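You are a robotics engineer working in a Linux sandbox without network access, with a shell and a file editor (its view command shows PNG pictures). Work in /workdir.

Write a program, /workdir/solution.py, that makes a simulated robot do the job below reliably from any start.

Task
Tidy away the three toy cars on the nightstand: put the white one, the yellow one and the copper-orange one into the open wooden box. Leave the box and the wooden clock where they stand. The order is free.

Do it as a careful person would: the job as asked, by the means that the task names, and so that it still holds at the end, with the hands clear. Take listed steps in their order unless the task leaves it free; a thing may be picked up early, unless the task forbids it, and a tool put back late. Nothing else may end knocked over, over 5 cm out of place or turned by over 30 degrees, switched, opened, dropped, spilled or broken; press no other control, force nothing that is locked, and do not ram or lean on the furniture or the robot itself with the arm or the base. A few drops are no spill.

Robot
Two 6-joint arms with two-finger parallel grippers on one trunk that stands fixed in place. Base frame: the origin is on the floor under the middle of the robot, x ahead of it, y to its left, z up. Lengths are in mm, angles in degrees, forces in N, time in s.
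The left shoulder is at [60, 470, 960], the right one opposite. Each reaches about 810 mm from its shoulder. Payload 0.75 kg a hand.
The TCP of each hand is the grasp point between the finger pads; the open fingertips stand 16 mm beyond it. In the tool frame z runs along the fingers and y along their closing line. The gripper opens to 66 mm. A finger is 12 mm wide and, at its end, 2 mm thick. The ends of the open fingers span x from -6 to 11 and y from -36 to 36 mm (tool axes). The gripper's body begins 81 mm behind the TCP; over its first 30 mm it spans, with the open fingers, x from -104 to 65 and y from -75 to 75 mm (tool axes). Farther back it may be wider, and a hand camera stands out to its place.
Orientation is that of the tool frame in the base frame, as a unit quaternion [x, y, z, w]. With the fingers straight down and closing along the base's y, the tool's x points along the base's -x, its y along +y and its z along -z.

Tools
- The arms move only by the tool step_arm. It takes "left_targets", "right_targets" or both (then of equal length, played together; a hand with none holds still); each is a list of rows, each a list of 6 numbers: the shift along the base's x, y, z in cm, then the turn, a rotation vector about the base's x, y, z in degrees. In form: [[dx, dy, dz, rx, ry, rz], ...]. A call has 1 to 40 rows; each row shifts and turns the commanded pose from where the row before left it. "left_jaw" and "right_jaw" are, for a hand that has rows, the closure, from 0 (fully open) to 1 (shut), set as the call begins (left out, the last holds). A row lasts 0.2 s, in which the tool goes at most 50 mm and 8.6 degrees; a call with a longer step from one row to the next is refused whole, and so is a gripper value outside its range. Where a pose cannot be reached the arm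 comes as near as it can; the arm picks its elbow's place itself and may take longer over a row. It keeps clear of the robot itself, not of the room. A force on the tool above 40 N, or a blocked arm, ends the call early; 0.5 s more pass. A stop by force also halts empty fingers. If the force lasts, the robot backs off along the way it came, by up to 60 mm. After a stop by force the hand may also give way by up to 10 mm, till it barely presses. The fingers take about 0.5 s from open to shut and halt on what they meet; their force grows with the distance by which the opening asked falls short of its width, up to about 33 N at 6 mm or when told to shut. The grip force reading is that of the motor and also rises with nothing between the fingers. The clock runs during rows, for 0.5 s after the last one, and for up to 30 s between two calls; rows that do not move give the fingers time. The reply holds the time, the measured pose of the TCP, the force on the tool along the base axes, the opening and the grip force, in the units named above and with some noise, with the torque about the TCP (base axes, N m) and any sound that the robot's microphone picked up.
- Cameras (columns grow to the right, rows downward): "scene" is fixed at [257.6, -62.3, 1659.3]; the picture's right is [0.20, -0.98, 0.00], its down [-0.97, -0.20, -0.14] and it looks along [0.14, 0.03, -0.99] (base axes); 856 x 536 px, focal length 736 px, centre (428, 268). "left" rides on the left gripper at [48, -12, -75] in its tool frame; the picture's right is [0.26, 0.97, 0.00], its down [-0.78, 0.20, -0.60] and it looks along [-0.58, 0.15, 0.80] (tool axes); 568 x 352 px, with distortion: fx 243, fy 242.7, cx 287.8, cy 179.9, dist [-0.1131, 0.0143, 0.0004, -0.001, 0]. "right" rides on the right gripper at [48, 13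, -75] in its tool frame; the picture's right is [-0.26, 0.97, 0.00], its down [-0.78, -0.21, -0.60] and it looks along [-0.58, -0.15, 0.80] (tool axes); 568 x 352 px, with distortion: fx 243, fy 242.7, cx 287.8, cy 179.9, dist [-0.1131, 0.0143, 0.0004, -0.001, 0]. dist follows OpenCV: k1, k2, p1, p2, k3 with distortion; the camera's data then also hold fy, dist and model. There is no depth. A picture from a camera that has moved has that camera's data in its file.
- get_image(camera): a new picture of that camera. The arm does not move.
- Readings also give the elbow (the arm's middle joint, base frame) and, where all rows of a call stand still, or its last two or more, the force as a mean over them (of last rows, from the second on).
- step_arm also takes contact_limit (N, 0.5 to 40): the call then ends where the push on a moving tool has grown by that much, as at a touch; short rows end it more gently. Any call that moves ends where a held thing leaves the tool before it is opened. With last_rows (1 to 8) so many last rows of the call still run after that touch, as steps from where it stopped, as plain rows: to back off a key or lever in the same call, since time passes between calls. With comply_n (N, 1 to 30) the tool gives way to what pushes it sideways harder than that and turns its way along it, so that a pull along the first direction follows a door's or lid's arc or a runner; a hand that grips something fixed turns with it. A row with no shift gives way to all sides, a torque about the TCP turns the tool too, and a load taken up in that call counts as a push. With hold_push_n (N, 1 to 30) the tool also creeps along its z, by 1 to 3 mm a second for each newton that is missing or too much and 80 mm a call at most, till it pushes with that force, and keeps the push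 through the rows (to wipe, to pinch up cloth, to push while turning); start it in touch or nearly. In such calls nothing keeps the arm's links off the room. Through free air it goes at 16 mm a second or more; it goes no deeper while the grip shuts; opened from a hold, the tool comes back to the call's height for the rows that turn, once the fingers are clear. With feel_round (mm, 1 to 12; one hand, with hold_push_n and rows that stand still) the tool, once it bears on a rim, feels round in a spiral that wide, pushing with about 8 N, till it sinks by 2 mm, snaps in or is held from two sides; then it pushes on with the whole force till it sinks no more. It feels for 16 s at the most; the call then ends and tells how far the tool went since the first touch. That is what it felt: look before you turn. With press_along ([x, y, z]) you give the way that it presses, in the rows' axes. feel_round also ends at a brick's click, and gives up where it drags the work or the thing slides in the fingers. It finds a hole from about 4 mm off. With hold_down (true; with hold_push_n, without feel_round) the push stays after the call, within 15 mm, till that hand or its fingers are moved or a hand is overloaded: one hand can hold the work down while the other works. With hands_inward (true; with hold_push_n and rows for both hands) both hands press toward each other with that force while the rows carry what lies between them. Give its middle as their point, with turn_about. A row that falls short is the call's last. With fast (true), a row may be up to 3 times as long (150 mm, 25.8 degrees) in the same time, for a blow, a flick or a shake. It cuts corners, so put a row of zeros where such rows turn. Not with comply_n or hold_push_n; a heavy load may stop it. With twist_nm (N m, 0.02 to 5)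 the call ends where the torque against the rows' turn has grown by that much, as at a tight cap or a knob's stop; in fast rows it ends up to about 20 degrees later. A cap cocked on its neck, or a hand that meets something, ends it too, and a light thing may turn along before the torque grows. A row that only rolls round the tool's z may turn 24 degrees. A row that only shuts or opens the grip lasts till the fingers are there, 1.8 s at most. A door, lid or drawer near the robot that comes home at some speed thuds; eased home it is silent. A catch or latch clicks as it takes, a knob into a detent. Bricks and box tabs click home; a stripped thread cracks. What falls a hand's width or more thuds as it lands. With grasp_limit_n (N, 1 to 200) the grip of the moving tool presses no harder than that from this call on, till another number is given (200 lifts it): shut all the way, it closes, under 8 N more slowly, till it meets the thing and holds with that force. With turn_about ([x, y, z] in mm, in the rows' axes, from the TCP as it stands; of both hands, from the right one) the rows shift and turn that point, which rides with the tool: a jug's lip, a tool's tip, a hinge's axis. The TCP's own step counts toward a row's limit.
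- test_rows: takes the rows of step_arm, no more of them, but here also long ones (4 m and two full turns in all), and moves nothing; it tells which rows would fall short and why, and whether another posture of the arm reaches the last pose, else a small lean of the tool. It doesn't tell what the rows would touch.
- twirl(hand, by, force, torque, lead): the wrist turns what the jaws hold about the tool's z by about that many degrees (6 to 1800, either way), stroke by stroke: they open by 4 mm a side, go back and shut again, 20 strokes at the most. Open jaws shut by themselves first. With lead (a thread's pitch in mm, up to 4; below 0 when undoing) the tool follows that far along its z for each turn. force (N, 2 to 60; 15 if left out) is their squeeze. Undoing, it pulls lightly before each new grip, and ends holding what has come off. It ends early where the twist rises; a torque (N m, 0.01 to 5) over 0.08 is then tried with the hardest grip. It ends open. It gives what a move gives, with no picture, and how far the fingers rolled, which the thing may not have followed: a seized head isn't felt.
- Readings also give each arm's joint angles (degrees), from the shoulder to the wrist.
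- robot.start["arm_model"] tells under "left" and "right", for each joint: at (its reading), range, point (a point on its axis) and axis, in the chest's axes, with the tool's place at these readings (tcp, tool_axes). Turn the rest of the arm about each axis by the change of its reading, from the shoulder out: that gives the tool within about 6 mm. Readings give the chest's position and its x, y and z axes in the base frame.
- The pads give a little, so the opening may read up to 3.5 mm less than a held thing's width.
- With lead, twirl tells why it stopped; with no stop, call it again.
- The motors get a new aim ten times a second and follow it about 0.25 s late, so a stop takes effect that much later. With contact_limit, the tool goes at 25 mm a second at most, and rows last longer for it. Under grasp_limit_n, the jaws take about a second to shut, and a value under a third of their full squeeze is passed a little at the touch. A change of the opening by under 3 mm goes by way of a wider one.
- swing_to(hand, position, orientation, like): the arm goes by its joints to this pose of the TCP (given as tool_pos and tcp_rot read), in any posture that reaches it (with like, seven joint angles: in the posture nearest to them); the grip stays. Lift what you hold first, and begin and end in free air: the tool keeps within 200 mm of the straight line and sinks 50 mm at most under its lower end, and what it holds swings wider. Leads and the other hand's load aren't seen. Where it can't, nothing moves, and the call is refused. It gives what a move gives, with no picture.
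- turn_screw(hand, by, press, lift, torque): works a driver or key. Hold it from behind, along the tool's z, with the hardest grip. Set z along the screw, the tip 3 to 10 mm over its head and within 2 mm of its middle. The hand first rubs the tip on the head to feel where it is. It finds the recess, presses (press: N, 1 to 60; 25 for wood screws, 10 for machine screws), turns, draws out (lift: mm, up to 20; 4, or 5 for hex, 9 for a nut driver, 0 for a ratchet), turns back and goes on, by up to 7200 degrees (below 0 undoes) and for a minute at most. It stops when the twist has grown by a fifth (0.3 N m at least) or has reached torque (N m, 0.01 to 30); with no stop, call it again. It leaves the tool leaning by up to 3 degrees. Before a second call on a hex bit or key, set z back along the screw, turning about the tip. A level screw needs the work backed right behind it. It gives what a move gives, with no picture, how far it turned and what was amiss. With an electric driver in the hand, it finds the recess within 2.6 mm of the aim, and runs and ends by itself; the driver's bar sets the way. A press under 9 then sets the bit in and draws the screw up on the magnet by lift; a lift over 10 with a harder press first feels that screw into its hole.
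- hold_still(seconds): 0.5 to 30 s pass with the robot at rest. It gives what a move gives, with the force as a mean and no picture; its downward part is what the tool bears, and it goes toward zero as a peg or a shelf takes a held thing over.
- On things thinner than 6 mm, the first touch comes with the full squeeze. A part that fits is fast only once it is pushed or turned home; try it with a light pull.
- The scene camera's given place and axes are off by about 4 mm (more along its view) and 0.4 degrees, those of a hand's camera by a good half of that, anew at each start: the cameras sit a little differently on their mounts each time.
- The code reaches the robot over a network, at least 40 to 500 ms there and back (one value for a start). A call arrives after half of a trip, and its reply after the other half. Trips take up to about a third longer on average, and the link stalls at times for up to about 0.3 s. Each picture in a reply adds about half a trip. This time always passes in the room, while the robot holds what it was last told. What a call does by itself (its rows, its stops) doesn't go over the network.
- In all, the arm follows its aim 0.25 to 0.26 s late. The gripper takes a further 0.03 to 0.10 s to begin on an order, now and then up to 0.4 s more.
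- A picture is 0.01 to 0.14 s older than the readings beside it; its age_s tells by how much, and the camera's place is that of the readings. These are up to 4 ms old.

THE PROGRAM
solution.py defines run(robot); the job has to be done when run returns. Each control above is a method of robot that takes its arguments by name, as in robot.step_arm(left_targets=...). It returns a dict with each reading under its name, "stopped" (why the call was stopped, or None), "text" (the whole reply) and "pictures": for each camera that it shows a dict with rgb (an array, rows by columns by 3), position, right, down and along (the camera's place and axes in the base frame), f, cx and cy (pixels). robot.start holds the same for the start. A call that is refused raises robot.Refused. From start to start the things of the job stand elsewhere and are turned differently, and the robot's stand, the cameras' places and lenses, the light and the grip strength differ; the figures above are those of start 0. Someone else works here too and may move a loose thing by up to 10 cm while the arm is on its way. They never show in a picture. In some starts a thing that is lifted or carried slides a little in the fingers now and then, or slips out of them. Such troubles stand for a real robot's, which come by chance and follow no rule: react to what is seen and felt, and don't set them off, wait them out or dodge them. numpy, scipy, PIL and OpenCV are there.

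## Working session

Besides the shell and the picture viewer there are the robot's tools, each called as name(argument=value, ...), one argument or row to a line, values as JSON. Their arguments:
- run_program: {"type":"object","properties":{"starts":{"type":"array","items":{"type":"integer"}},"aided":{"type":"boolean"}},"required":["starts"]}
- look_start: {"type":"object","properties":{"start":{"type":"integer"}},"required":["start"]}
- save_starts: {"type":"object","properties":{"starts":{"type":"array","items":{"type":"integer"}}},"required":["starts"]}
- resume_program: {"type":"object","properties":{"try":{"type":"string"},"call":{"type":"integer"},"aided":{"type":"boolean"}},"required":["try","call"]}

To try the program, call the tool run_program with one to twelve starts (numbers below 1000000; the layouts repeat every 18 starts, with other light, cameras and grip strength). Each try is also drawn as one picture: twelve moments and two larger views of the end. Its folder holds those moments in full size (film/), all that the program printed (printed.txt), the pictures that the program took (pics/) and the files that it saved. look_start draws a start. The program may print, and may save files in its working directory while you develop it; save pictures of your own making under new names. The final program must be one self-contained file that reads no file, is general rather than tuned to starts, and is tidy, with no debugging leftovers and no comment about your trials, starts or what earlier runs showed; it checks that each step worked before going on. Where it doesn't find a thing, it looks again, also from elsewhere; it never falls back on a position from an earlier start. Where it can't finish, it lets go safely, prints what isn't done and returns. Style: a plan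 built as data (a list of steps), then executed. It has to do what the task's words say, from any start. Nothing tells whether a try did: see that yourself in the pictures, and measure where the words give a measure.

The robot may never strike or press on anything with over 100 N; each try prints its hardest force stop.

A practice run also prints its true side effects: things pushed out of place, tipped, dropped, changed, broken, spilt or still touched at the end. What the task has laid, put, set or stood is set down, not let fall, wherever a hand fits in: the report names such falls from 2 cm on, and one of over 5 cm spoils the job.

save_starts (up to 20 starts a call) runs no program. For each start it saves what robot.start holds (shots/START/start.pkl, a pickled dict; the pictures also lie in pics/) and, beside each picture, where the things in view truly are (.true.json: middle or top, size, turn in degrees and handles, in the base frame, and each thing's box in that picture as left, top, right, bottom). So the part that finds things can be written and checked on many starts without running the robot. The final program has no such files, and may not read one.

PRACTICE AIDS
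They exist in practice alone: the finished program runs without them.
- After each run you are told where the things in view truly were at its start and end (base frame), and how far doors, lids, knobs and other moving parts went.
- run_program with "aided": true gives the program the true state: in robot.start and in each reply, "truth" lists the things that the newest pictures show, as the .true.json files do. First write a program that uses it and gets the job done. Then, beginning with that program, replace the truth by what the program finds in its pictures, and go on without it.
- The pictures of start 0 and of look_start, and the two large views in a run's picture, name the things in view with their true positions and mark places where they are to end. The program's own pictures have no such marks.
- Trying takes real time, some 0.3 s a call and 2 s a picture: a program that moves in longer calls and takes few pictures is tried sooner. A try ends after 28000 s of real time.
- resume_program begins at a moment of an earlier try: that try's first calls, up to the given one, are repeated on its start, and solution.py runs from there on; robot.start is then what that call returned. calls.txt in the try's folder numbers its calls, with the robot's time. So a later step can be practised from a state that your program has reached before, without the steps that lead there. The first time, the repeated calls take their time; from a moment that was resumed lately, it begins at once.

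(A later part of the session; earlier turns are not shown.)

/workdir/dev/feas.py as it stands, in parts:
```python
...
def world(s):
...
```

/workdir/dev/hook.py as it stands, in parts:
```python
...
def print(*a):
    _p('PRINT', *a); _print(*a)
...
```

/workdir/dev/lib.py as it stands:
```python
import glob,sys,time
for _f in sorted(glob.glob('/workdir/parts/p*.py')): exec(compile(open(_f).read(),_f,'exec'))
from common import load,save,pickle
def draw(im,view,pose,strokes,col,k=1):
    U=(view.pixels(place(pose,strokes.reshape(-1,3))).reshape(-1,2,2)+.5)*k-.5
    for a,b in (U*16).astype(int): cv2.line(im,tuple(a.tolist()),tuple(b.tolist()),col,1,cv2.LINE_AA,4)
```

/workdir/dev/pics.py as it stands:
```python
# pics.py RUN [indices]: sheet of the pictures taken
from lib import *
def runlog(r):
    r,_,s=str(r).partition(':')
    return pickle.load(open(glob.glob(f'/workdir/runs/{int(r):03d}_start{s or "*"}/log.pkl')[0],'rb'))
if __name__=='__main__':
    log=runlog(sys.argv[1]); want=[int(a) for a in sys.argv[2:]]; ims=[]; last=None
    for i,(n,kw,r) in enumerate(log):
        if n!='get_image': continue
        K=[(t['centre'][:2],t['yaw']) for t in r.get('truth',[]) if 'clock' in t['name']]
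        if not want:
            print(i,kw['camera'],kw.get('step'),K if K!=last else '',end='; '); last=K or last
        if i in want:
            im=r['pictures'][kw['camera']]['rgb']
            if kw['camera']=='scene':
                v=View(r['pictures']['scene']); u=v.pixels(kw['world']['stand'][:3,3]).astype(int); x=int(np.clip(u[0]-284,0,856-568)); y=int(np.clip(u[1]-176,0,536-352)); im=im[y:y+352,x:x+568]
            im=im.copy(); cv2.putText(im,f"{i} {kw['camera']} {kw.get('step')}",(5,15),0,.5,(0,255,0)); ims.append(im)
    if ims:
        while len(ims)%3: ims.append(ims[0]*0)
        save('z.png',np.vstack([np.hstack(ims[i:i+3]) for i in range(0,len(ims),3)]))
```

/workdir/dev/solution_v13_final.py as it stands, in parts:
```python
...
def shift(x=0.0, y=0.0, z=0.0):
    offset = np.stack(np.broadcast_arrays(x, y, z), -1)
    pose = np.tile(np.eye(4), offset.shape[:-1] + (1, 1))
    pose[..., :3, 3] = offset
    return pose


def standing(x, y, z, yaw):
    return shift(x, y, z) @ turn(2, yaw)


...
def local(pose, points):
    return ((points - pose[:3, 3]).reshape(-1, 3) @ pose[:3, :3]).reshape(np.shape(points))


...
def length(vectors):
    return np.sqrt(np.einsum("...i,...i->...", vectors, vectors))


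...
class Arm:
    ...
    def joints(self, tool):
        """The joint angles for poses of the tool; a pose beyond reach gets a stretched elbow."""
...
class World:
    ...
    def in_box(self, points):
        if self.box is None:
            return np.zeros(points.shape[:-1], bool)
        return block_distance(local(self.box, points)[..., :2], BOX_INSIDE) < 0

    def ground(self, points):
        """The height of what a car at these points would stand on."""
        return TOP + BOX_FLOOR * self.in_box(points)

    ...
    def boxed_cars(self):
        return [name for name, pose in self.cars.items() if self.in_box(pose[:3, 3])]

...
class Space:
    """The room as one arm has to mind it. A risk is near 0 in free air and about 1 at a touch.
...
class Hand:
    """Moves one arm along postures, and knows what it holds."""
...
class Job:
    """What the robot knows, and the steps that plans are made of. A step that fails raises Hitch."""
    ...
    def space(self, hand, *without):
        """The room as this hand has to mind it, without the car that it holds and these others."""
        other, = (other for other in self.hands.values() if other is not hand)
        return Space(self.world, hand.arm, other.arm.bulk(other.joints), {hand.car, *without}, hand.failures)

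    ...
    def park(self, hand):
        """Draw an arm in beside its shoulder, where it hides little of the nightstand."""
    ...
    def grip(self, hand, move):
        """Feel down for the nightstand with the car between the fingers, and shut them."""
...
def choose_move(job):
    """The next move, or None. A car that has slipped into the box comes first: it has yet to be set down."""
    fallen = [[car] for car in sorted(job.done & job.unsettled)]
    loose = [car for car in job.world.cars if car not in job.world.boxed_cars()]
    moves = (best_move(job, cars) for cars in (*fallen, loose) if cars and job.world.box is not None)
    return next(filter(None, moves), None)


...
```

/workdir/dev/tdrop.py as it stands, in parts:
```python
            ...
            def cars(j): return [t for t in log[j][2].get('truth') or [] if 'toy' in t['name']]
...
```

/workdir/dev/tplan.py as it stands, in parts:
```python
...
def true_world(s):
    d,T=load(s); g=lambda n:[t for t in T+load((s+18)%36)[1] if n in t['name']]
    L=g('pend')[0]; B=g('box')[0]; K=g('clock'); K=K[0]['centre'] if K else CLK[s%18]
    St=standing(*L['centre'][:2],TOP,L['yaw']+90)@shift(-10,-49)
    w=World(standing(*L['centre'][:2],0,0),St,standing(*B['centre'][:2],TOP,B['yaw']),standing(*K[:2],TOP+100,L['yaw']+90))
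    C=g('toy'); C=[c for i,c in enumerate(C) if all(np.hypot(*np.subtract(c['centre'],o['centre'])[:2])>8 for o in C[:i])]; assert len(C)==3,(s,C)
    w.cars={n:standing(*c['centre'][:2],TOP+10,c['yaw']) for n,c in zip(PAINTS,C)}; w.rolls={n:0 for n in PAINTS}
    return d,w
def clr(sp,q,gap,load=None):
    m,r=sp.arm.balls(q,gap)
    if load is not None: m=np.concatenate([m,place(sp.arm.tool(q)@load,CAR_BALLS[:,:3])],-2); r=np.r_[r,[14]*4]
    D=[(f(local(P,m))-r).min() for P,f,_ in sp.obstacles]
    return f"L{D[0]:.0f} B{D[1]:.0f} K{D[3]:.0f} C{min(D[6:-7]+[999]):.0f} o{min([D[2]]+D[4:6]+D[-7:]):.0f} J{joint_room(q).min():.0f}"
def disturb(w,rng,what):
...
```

```bash
cd /workdir/dev; cat tmoves.py; echo ------; cat tplan.py; echo -----; cat common.py; ls ../shots | wc -l
```

```text
from pics import *
out=[]
for f in sorted(glob.glob('/workdir/runs/0[123]*/log.pkl')):
    L=pickle.load(open(f,'rb')); last=None
    for i,(n,kw,r) in enumerate(L):
        if n!='get_image' or not r.get('truth'): continue
        if kw.get('step')=='look': last=r['truth']
        if kw.get('step') in('watch_box','choose_grip','close_in') and last:
            for t in r['truth']:
                c=[np.hypot(*np.subtract(t['centre'],u['centre'])[:2]) for u in last if u['name']==t['name']]
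                if c and min(c)>4 and ('toy' in t['name'] or 'box' in t['name'] or 'clock' in t['name']): out.append((f.split('/')[-2],t['name'][:8],round(min(c))))
print(sorted((d,n) for _,n,d in set(out)))
------
# tplan.py [-r] [-m SEED] layouts: dry run of the planner on the true world; -m moves one thing by up to 10 cm first
from lib import *
import os
CLK={0:(603,-372),6:(668,-305),9:(699,173)}
def true_world(s):
    d,T=load(s); g=lambda n:[t for t in T+load((s+18)%36)[1] if n in t['name']]
    L=g('pend')[0]; B=g('box')[0]; K=g('clock'); K=K[0]['centre'] if K else CLK[s%18]
    St=standing(*L['centre'][:2],TOP,L['yaw']+90)@shift(-10,-49)
    w=World(standing(*L['centre'][:2],0,0),St,standing(*B['centre'][:2],TOP,B['yaw']),standing(*K[:2],TOP+100,L['yaw']+90))
    C=g('toy'); C=[c for i,c in enumerate(C) if all(np.hypot(*np.subtract(c['centre'],o['centre'])[:2])>8 for o in C[:i])]; assert len(C)==3,(s,C)
    w.cars={n:standing(*c['centre'][:2],TOP+10,c['yaw']) for n,c in zip(PAINTS,C)}; w.rolls={n:0 for n in PAINTS}
    return d,w
def clr(sp,q,gap,load=None):
    m,r=sp.arm.balls(q,gap)
    if load is not None: m=np.concatenate([m,place(sp.arm.tool(q)@load,CAR_BALLS[:,:3])],-2); r=np.r_[r,[14]*4]
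    D=[(f(local(P,m))-r).min() for P,f,_ in sp.obstacles]
    return f"L{D[0]:.0f} B{D[1]:.0f} K{D[3]:.0f} C{min(D[6:-7]+[999]):.0f} o{min([D[2]]+D[4:6]+D[-7:]):.0f} J{joint_room(q).min():.0f}"
def disturb(w,rng,what):
    for _ in range(999):
        n=what or rng.choice(list(PAINTS)); a=rng.uniform(0,6.28); r=rng.uniform(50,100); P=shift(r*np.cos(a),r*np.sin(a))@(w.box if n=='box' else w.cars[n])@turn(2,rng.uniform(-30,30))
        pts=place(P,strokes_along(rectangle(BOX if n=='box' else CAR,0),8)[:,0])
        ok=block_distance(local(w.stand,pts),STAND).max()<-5 and block_distance(local(w.clock,pts),CLOCK[:2]).min()>15
        if n!='box': ok&=block_distance(local(w.box,pts),BOX).min()>15
        ok&=all(block_distance(local(c,pts),CAR[:2]).min()>15 and (n!='box' or block_distance(local(P,c[:3,3]),BOX)>0) for m,c in w.cars.items() if m!=n)
        if ok:
            if n=='box': w.box=P
            else: w.cars[n]=P
            return f'moved {n} to {P[:2,3].round()}'
def one(a):
    s,seed=a; d,w=true_world(s); job=Job(type('R',(),{'start':d})); job.world=w
    out=[f'=== {s} seed {seed} box {w.box[:2,3]} {yaw_of(w.box):.0f} '+(disturb(w,np.random.default_rng(seed*100+s),'box' if BOXMOVE else None) or '' if seed else '')]
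    Hand.follow=lambda h,p,pace=0:(setattr(h,'aim',p[-1]),setattr(h,'joints',p[-1]))
    for h in job.hands.values(): job.park(h)
    for it in range(8):
        if len(w.boxed_cars())==3: break
        t0=time.time(); m=choose_move(job)
        if m is None: out.append('  STUCK '+str({n:w.cars[n][:2,3].round().tolist() for n in w.cars if n not in w.boxed_cars()})); break
        h=job.hands[m.hand]; a=h.arm; sp=job.space(h,m.car); load=load_at(m.tilt); rest=m.rest; inb=w.in_box(rest.spots[:3,3]); tow=not m.lifted
        o=f"  {m.car[0]}{w.cars[m.car][:2,3].round().astype(int)} {m.hand[0]} {'BOX' if inb else 'tow%d/%d'%(m.hold.gap,m.hold.overhang) if tow else 'rel'} {m.cost:.2f} (routes {route_cost(job,m) if ROUTES else 0:.2f}) s{wrap(np.degrees(np.arctan2(m.grip[1,1],m.grip[0,1]))-90-yaw_of(w.cars[m.car]),180):.0f} r{np.degrees(np.arcsin(m.grip[2,1])):.0f} {m.tilt:.0f}->{rest.tilts:.0f} at {(local(w.box,rest.spots[:3,3]) if inb else rest.spots[:3,3])[:2].round().astype(int)}"
        o+=' |grip '+clr(sp,a.joints(m.grip@shift(0,0,-np.arange(0,61,10.))),m.hold.gap)+f' {time.time()-t0:.0f}s'
        out.append(o); w.cars[m.car]=rest.spots
    return '\n'.join(out)
ROUTES='-r' in sys.argv; BOXMOVE='-b' in sys.argv
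if __name__=='__main__':
    from multiprocessing import Pool
    A=[a for a in sys.argv[1:] if a not in('-r','-b')]; seeds=[0]
    if '-m' in A: i=A.index('-m'); seeds=[int(x) for x in A[i+1].split(',')]; del A[i:i+2]
    for o in Pool(int(os.environ.get("NP",2))).imap(one,[(int(a),sd) for sd in seeds for a in A or range(18)]): print(o,flush=True)
-----
import json,pickle,numpy as np,cv2
def load(s):
    d=pickle.load(open(f'/workdir/shots/{s}/start.pkl','rb'))
    T={}
    for c in ('scene','left','right'):
        for t in json.load(open(f'/workdir/shots/{s}/pics/000_{c}.true.json'))['things']:
            T.setdefault((t['name'],tuple(t['centre'])),t)
    return d,list(T.values())
def proj(p,X):
    X=np.asarray(X,float)-p['position']
    x,y,z=X@p['right'],X@p['down'],X@p['along']
    x=x/z;y=y/z
    if 'dist' in p:
        k1,k2,p1,p2,k3=p['dist']; r2=x*x+y*y; g=1+k1*r2+k2*r2*r2+k3*r2**3
        x,y=x*g+2*p1*x*y+p2*(r2+2*x*x),y*g+p1*(r2+2*y*y)+2*p2*x*y
    return np.stack([p['f']*x+p['cx'],p.get('fy',p['f'])*y+p['cy']],-1)
def ortho(p,z,x0,x1,y0,y1,res=1.0):
    xs=np.arange(x1,x0,-res); ys=np.arange(y1,y0,-res)
    X,Y=np.meshgrid(xs,ys,indexing='ij')
    uv=proj(p,np.stack([X,Y,np.full_like(X,z)],-1)).astype(np.float32)
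    return cv2.remap(p['rgb'],uv[...,0],uv[...,1],cv2.INTER_LINEAR)
def save(name,im): cv2.imwrite('/workdir/dev/'+name,np.ascontiguousarray(im[...,::-1]))
98
```

```bash
cd /workdir/dev; cat lib.py | head -20; cat > tlamp.py <<'E'
from tplan import *
import lib
STEEP=float(os.environ.get('STEEP',99))
def ball_risk(self, middles, radii, airborne, caution=1.0):
    def square(distance, fade):
        o=radii-distance
        return np.exp(np.clip(2 * np.maximum(o/fade,o/min(fade,STEEP))/caution, -30, 60)).sum(-1)
    squares = square(np.where(airborne, middles[..., 2] - self.world.ground(middles), np.inf), 6)
    centres = middles.mean(-2)
    extent = (length(middles - centres[..., None, :]) + radii).max(-1)
    for pose, distance, fade in self.obstacles:
        near = distance(local(pose, centres)) < extent + 6 * fade * caution
        squares[near] += square(distance(local(pose, middles[near])), fade)
    return np.sqrt(squares)
Space.ball_risk=ball_risk
def two(a):
    s,seed=a; d,w=true_world(s); job=Job(type('R',(),{'start':d})); job.world=w
    note=''
    if seed<0:
        w.cars={'white':standing(493,-177,709,-97),'yellow':standing(502,-87,709,-74),'copper':standing(440,20,701,-20)}
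    elif seed: note=disturb(w,np.random.default_rng(seed*100+s),'box') or ''
    Hand.follow=lambda h,p,pace=0:(setattr(h,'aim',p[-1]),setattr(h,'joints',p[-1]))
    for h in job.hands.values(): job.park(h)
    out=[f'{s}/{seed} box{w.box[:2,3].round()}']
    for it in range(9):
        if len(w.boxed_cars())==3: break
        m=choose_move(job)
        if m is None: out.append('STUCK'); break
        h=job.hands[m.hand]; a=h.arm; sp=job.space(h,m.car); rest=m.rest; inb=w.in_box(rest.spots[:3,3])
        q=np.vstack([a.joints(m.grip@shift(0,0,-np.arange(0,61,20.))),np.linspace(a.joints(rest.tools),a.joints(rest.hovers),6)])
        c=clr(sp,q,33).split()
        out.append(f"{'B' if inb else 'r' if m.lifted else 't'}{m.cost:.1f}{c[0]}{c[2] if int(c[2][1:])<10 else ''}"); w.cars[m.car]=rest.spots
    return ' '.join(out)
if __name__=='__main__':
    from multiprocessing import Pool
    for o in Pool(2).imap(two,eval(sys.argv[1])): print(o,flush=True)
E
export OMP_NUM_THREADS=1; time timeout 570 python tlamp.py "[(7,-1)]+[(s,0) for s in range(18)]"
```

```text
import glob,sys,time
for _f in sorted(glob.glob('/workdir/parts/p*.py')): exec(compile(open(_f).read(),_f,'exec'))
from common import load,save,pickle
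def draw(im,view,pose,strokes,col,k=1):
    U=(view.pixels(place(pose,strokes.reshape(-1,3))).reshape(-1,2,2)+.5)*k-.5
    for a,b in (U*16).astype(int): cv2.line(im,tuple(a.tolist()),tuple(b.tolist()),col,1,cv2.LINE_AA,4)
7/-1 box[ 514. -128.] B1.5L6
0/0 box[ 441. -136.] B0.3L48 B0.4L32 t0.6L89 B0.4L33
1/0 box[ 370. -206.] t0.4L83 B0.2L45 B0.5L40 t0.6L135 B0.4L40
2/0 box[ 403. -182.] B0.3L48 t0.4L86 B0.2L40 t0.5L48 B0.2L27
3/0 box[ 388. -157.] B0.5L39 B0.5L25 t0.4L71 B0.2L33
4/0 box[ 497. -205.] B0.4L37 t0.4L53 B0.2L34 t0.4L76 B0.1L41
5/0 box[ 414. -141.] B0.5L26 t0.6L64 B0.4L34 t0.6L71 B0.4L39
6/0 box[ 418. -136.] B0.4L44 t0.5L105 B0.3L33 B0.9L15
7/0 box[ 514. -128.] B0.9L26 B0.6L18 t1.1L73 B0.7L16
8/0 box[ 432. -162.] t0.6L82 B0.3L29 t0.5L47 B0.3L29 t0.8L111 B0.3L28
9/0 box[439. 202.] B0.7L25 t1.0L44 B0.7L16 t2.0L31 B0.7L17
10/0 box[ 344. -190.] B0.5L56 B0.4L52 t0.4L136 B0.2L53
11/0 box[ 402. -223.] t0.5L102 B0.3L41 t0.5L75 B0.2L46 B0.7L80
12/0 box[455. -85.] B0.5L23 t1.2L105 t1.0L106 t1.0L106 t1.0L106 t1.0L106 t1.0L106 t1.0L106 t1.0L106
13/0 box[460. -86.] t0.8L77 B0.5L31 t1.1L107 t1.1L107 t1.1L107 t1.1L107 t1.1L107 t1.1L107 t1.1L107
14/0 box[ 333. -225.] t0.5L78 B0.2L40 B0.5L26 t0.4L141 B0.2L44
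15/0 box[425. -86.] B0.5L26 t0.9L99 B0.8L17 B1.5L85
16/0 box[ 424. -164.] B0.4L27 t0.6L73 B0.3L34 t0.6L79 B0.4L43
17/0 box[ 374. -148.] B0.3L22 t0.5L43 B0.2L47 t0.5L54 B0.3L32
real	6m21.901s
user	11m24.540s
sys	0m8.500s
```

View /workdir/runs/043_start320/film.png

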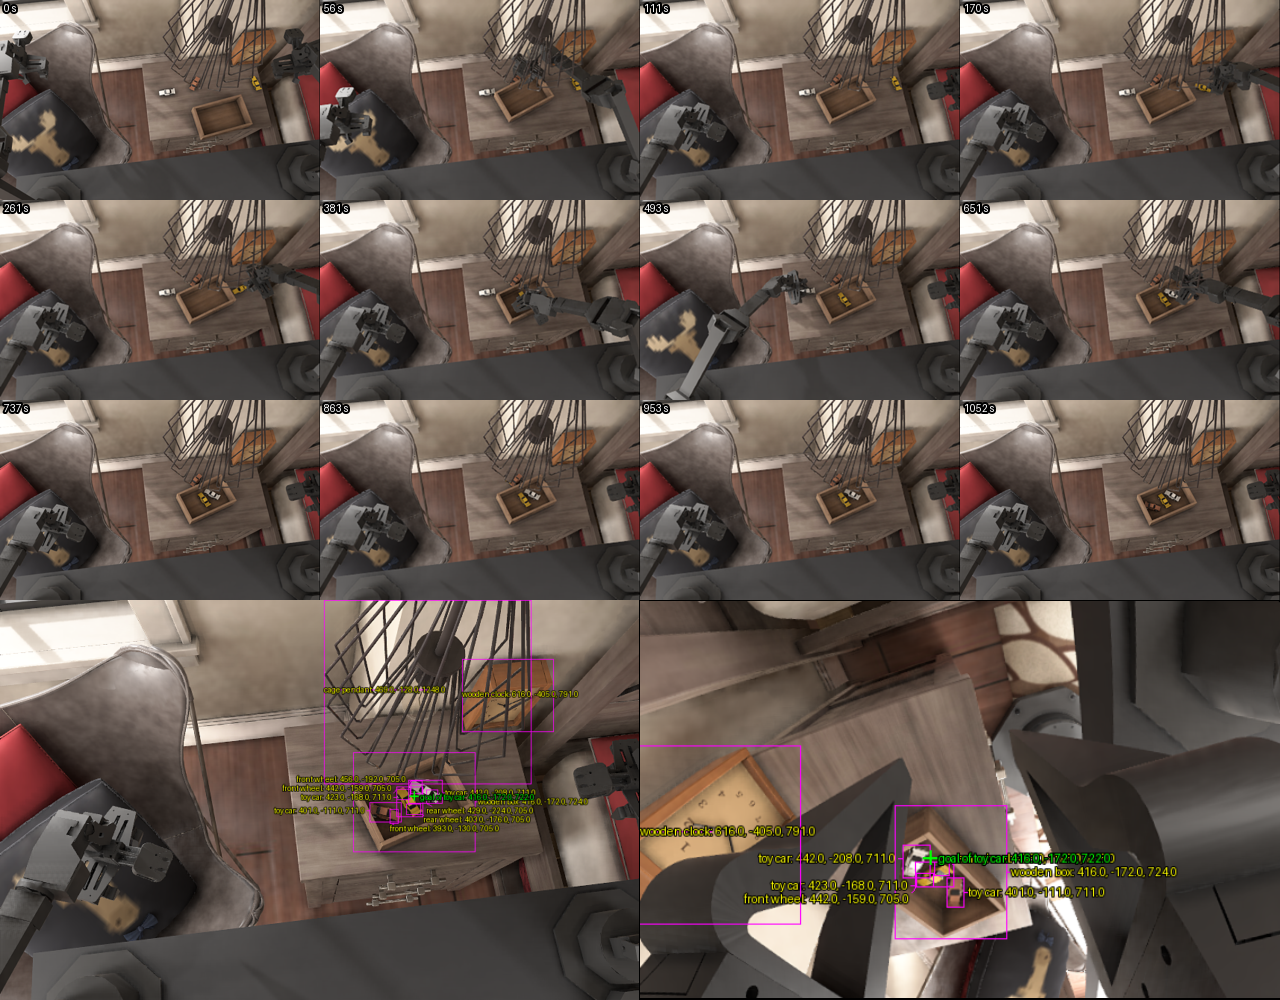

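View /workdir/runs/043_start316/film.png

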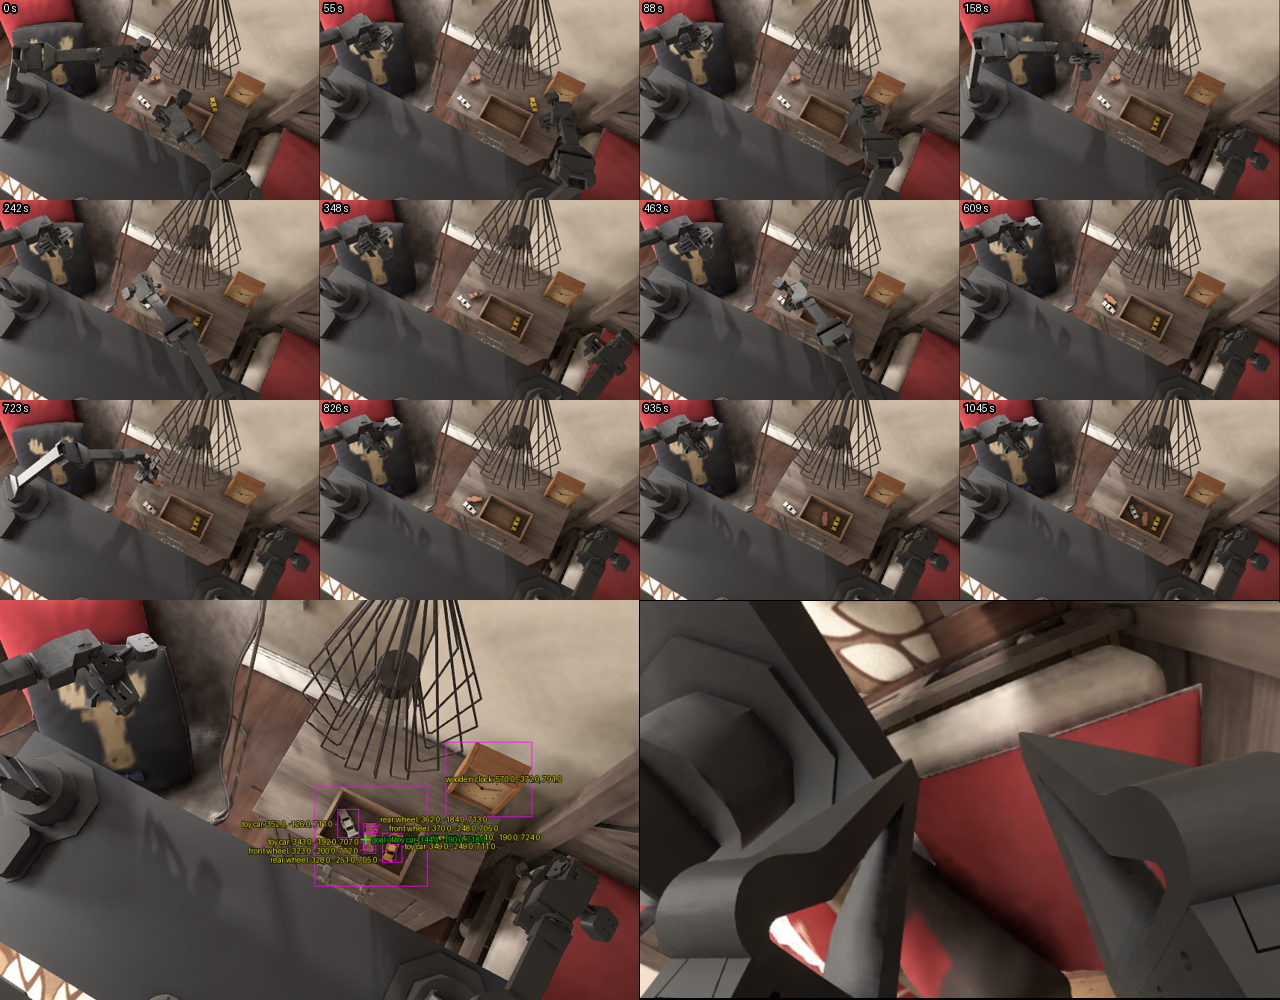

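```bash
cd /workdir; cmp solution.py runs/043_start312/solution.py && echo same
```

```text
same
```

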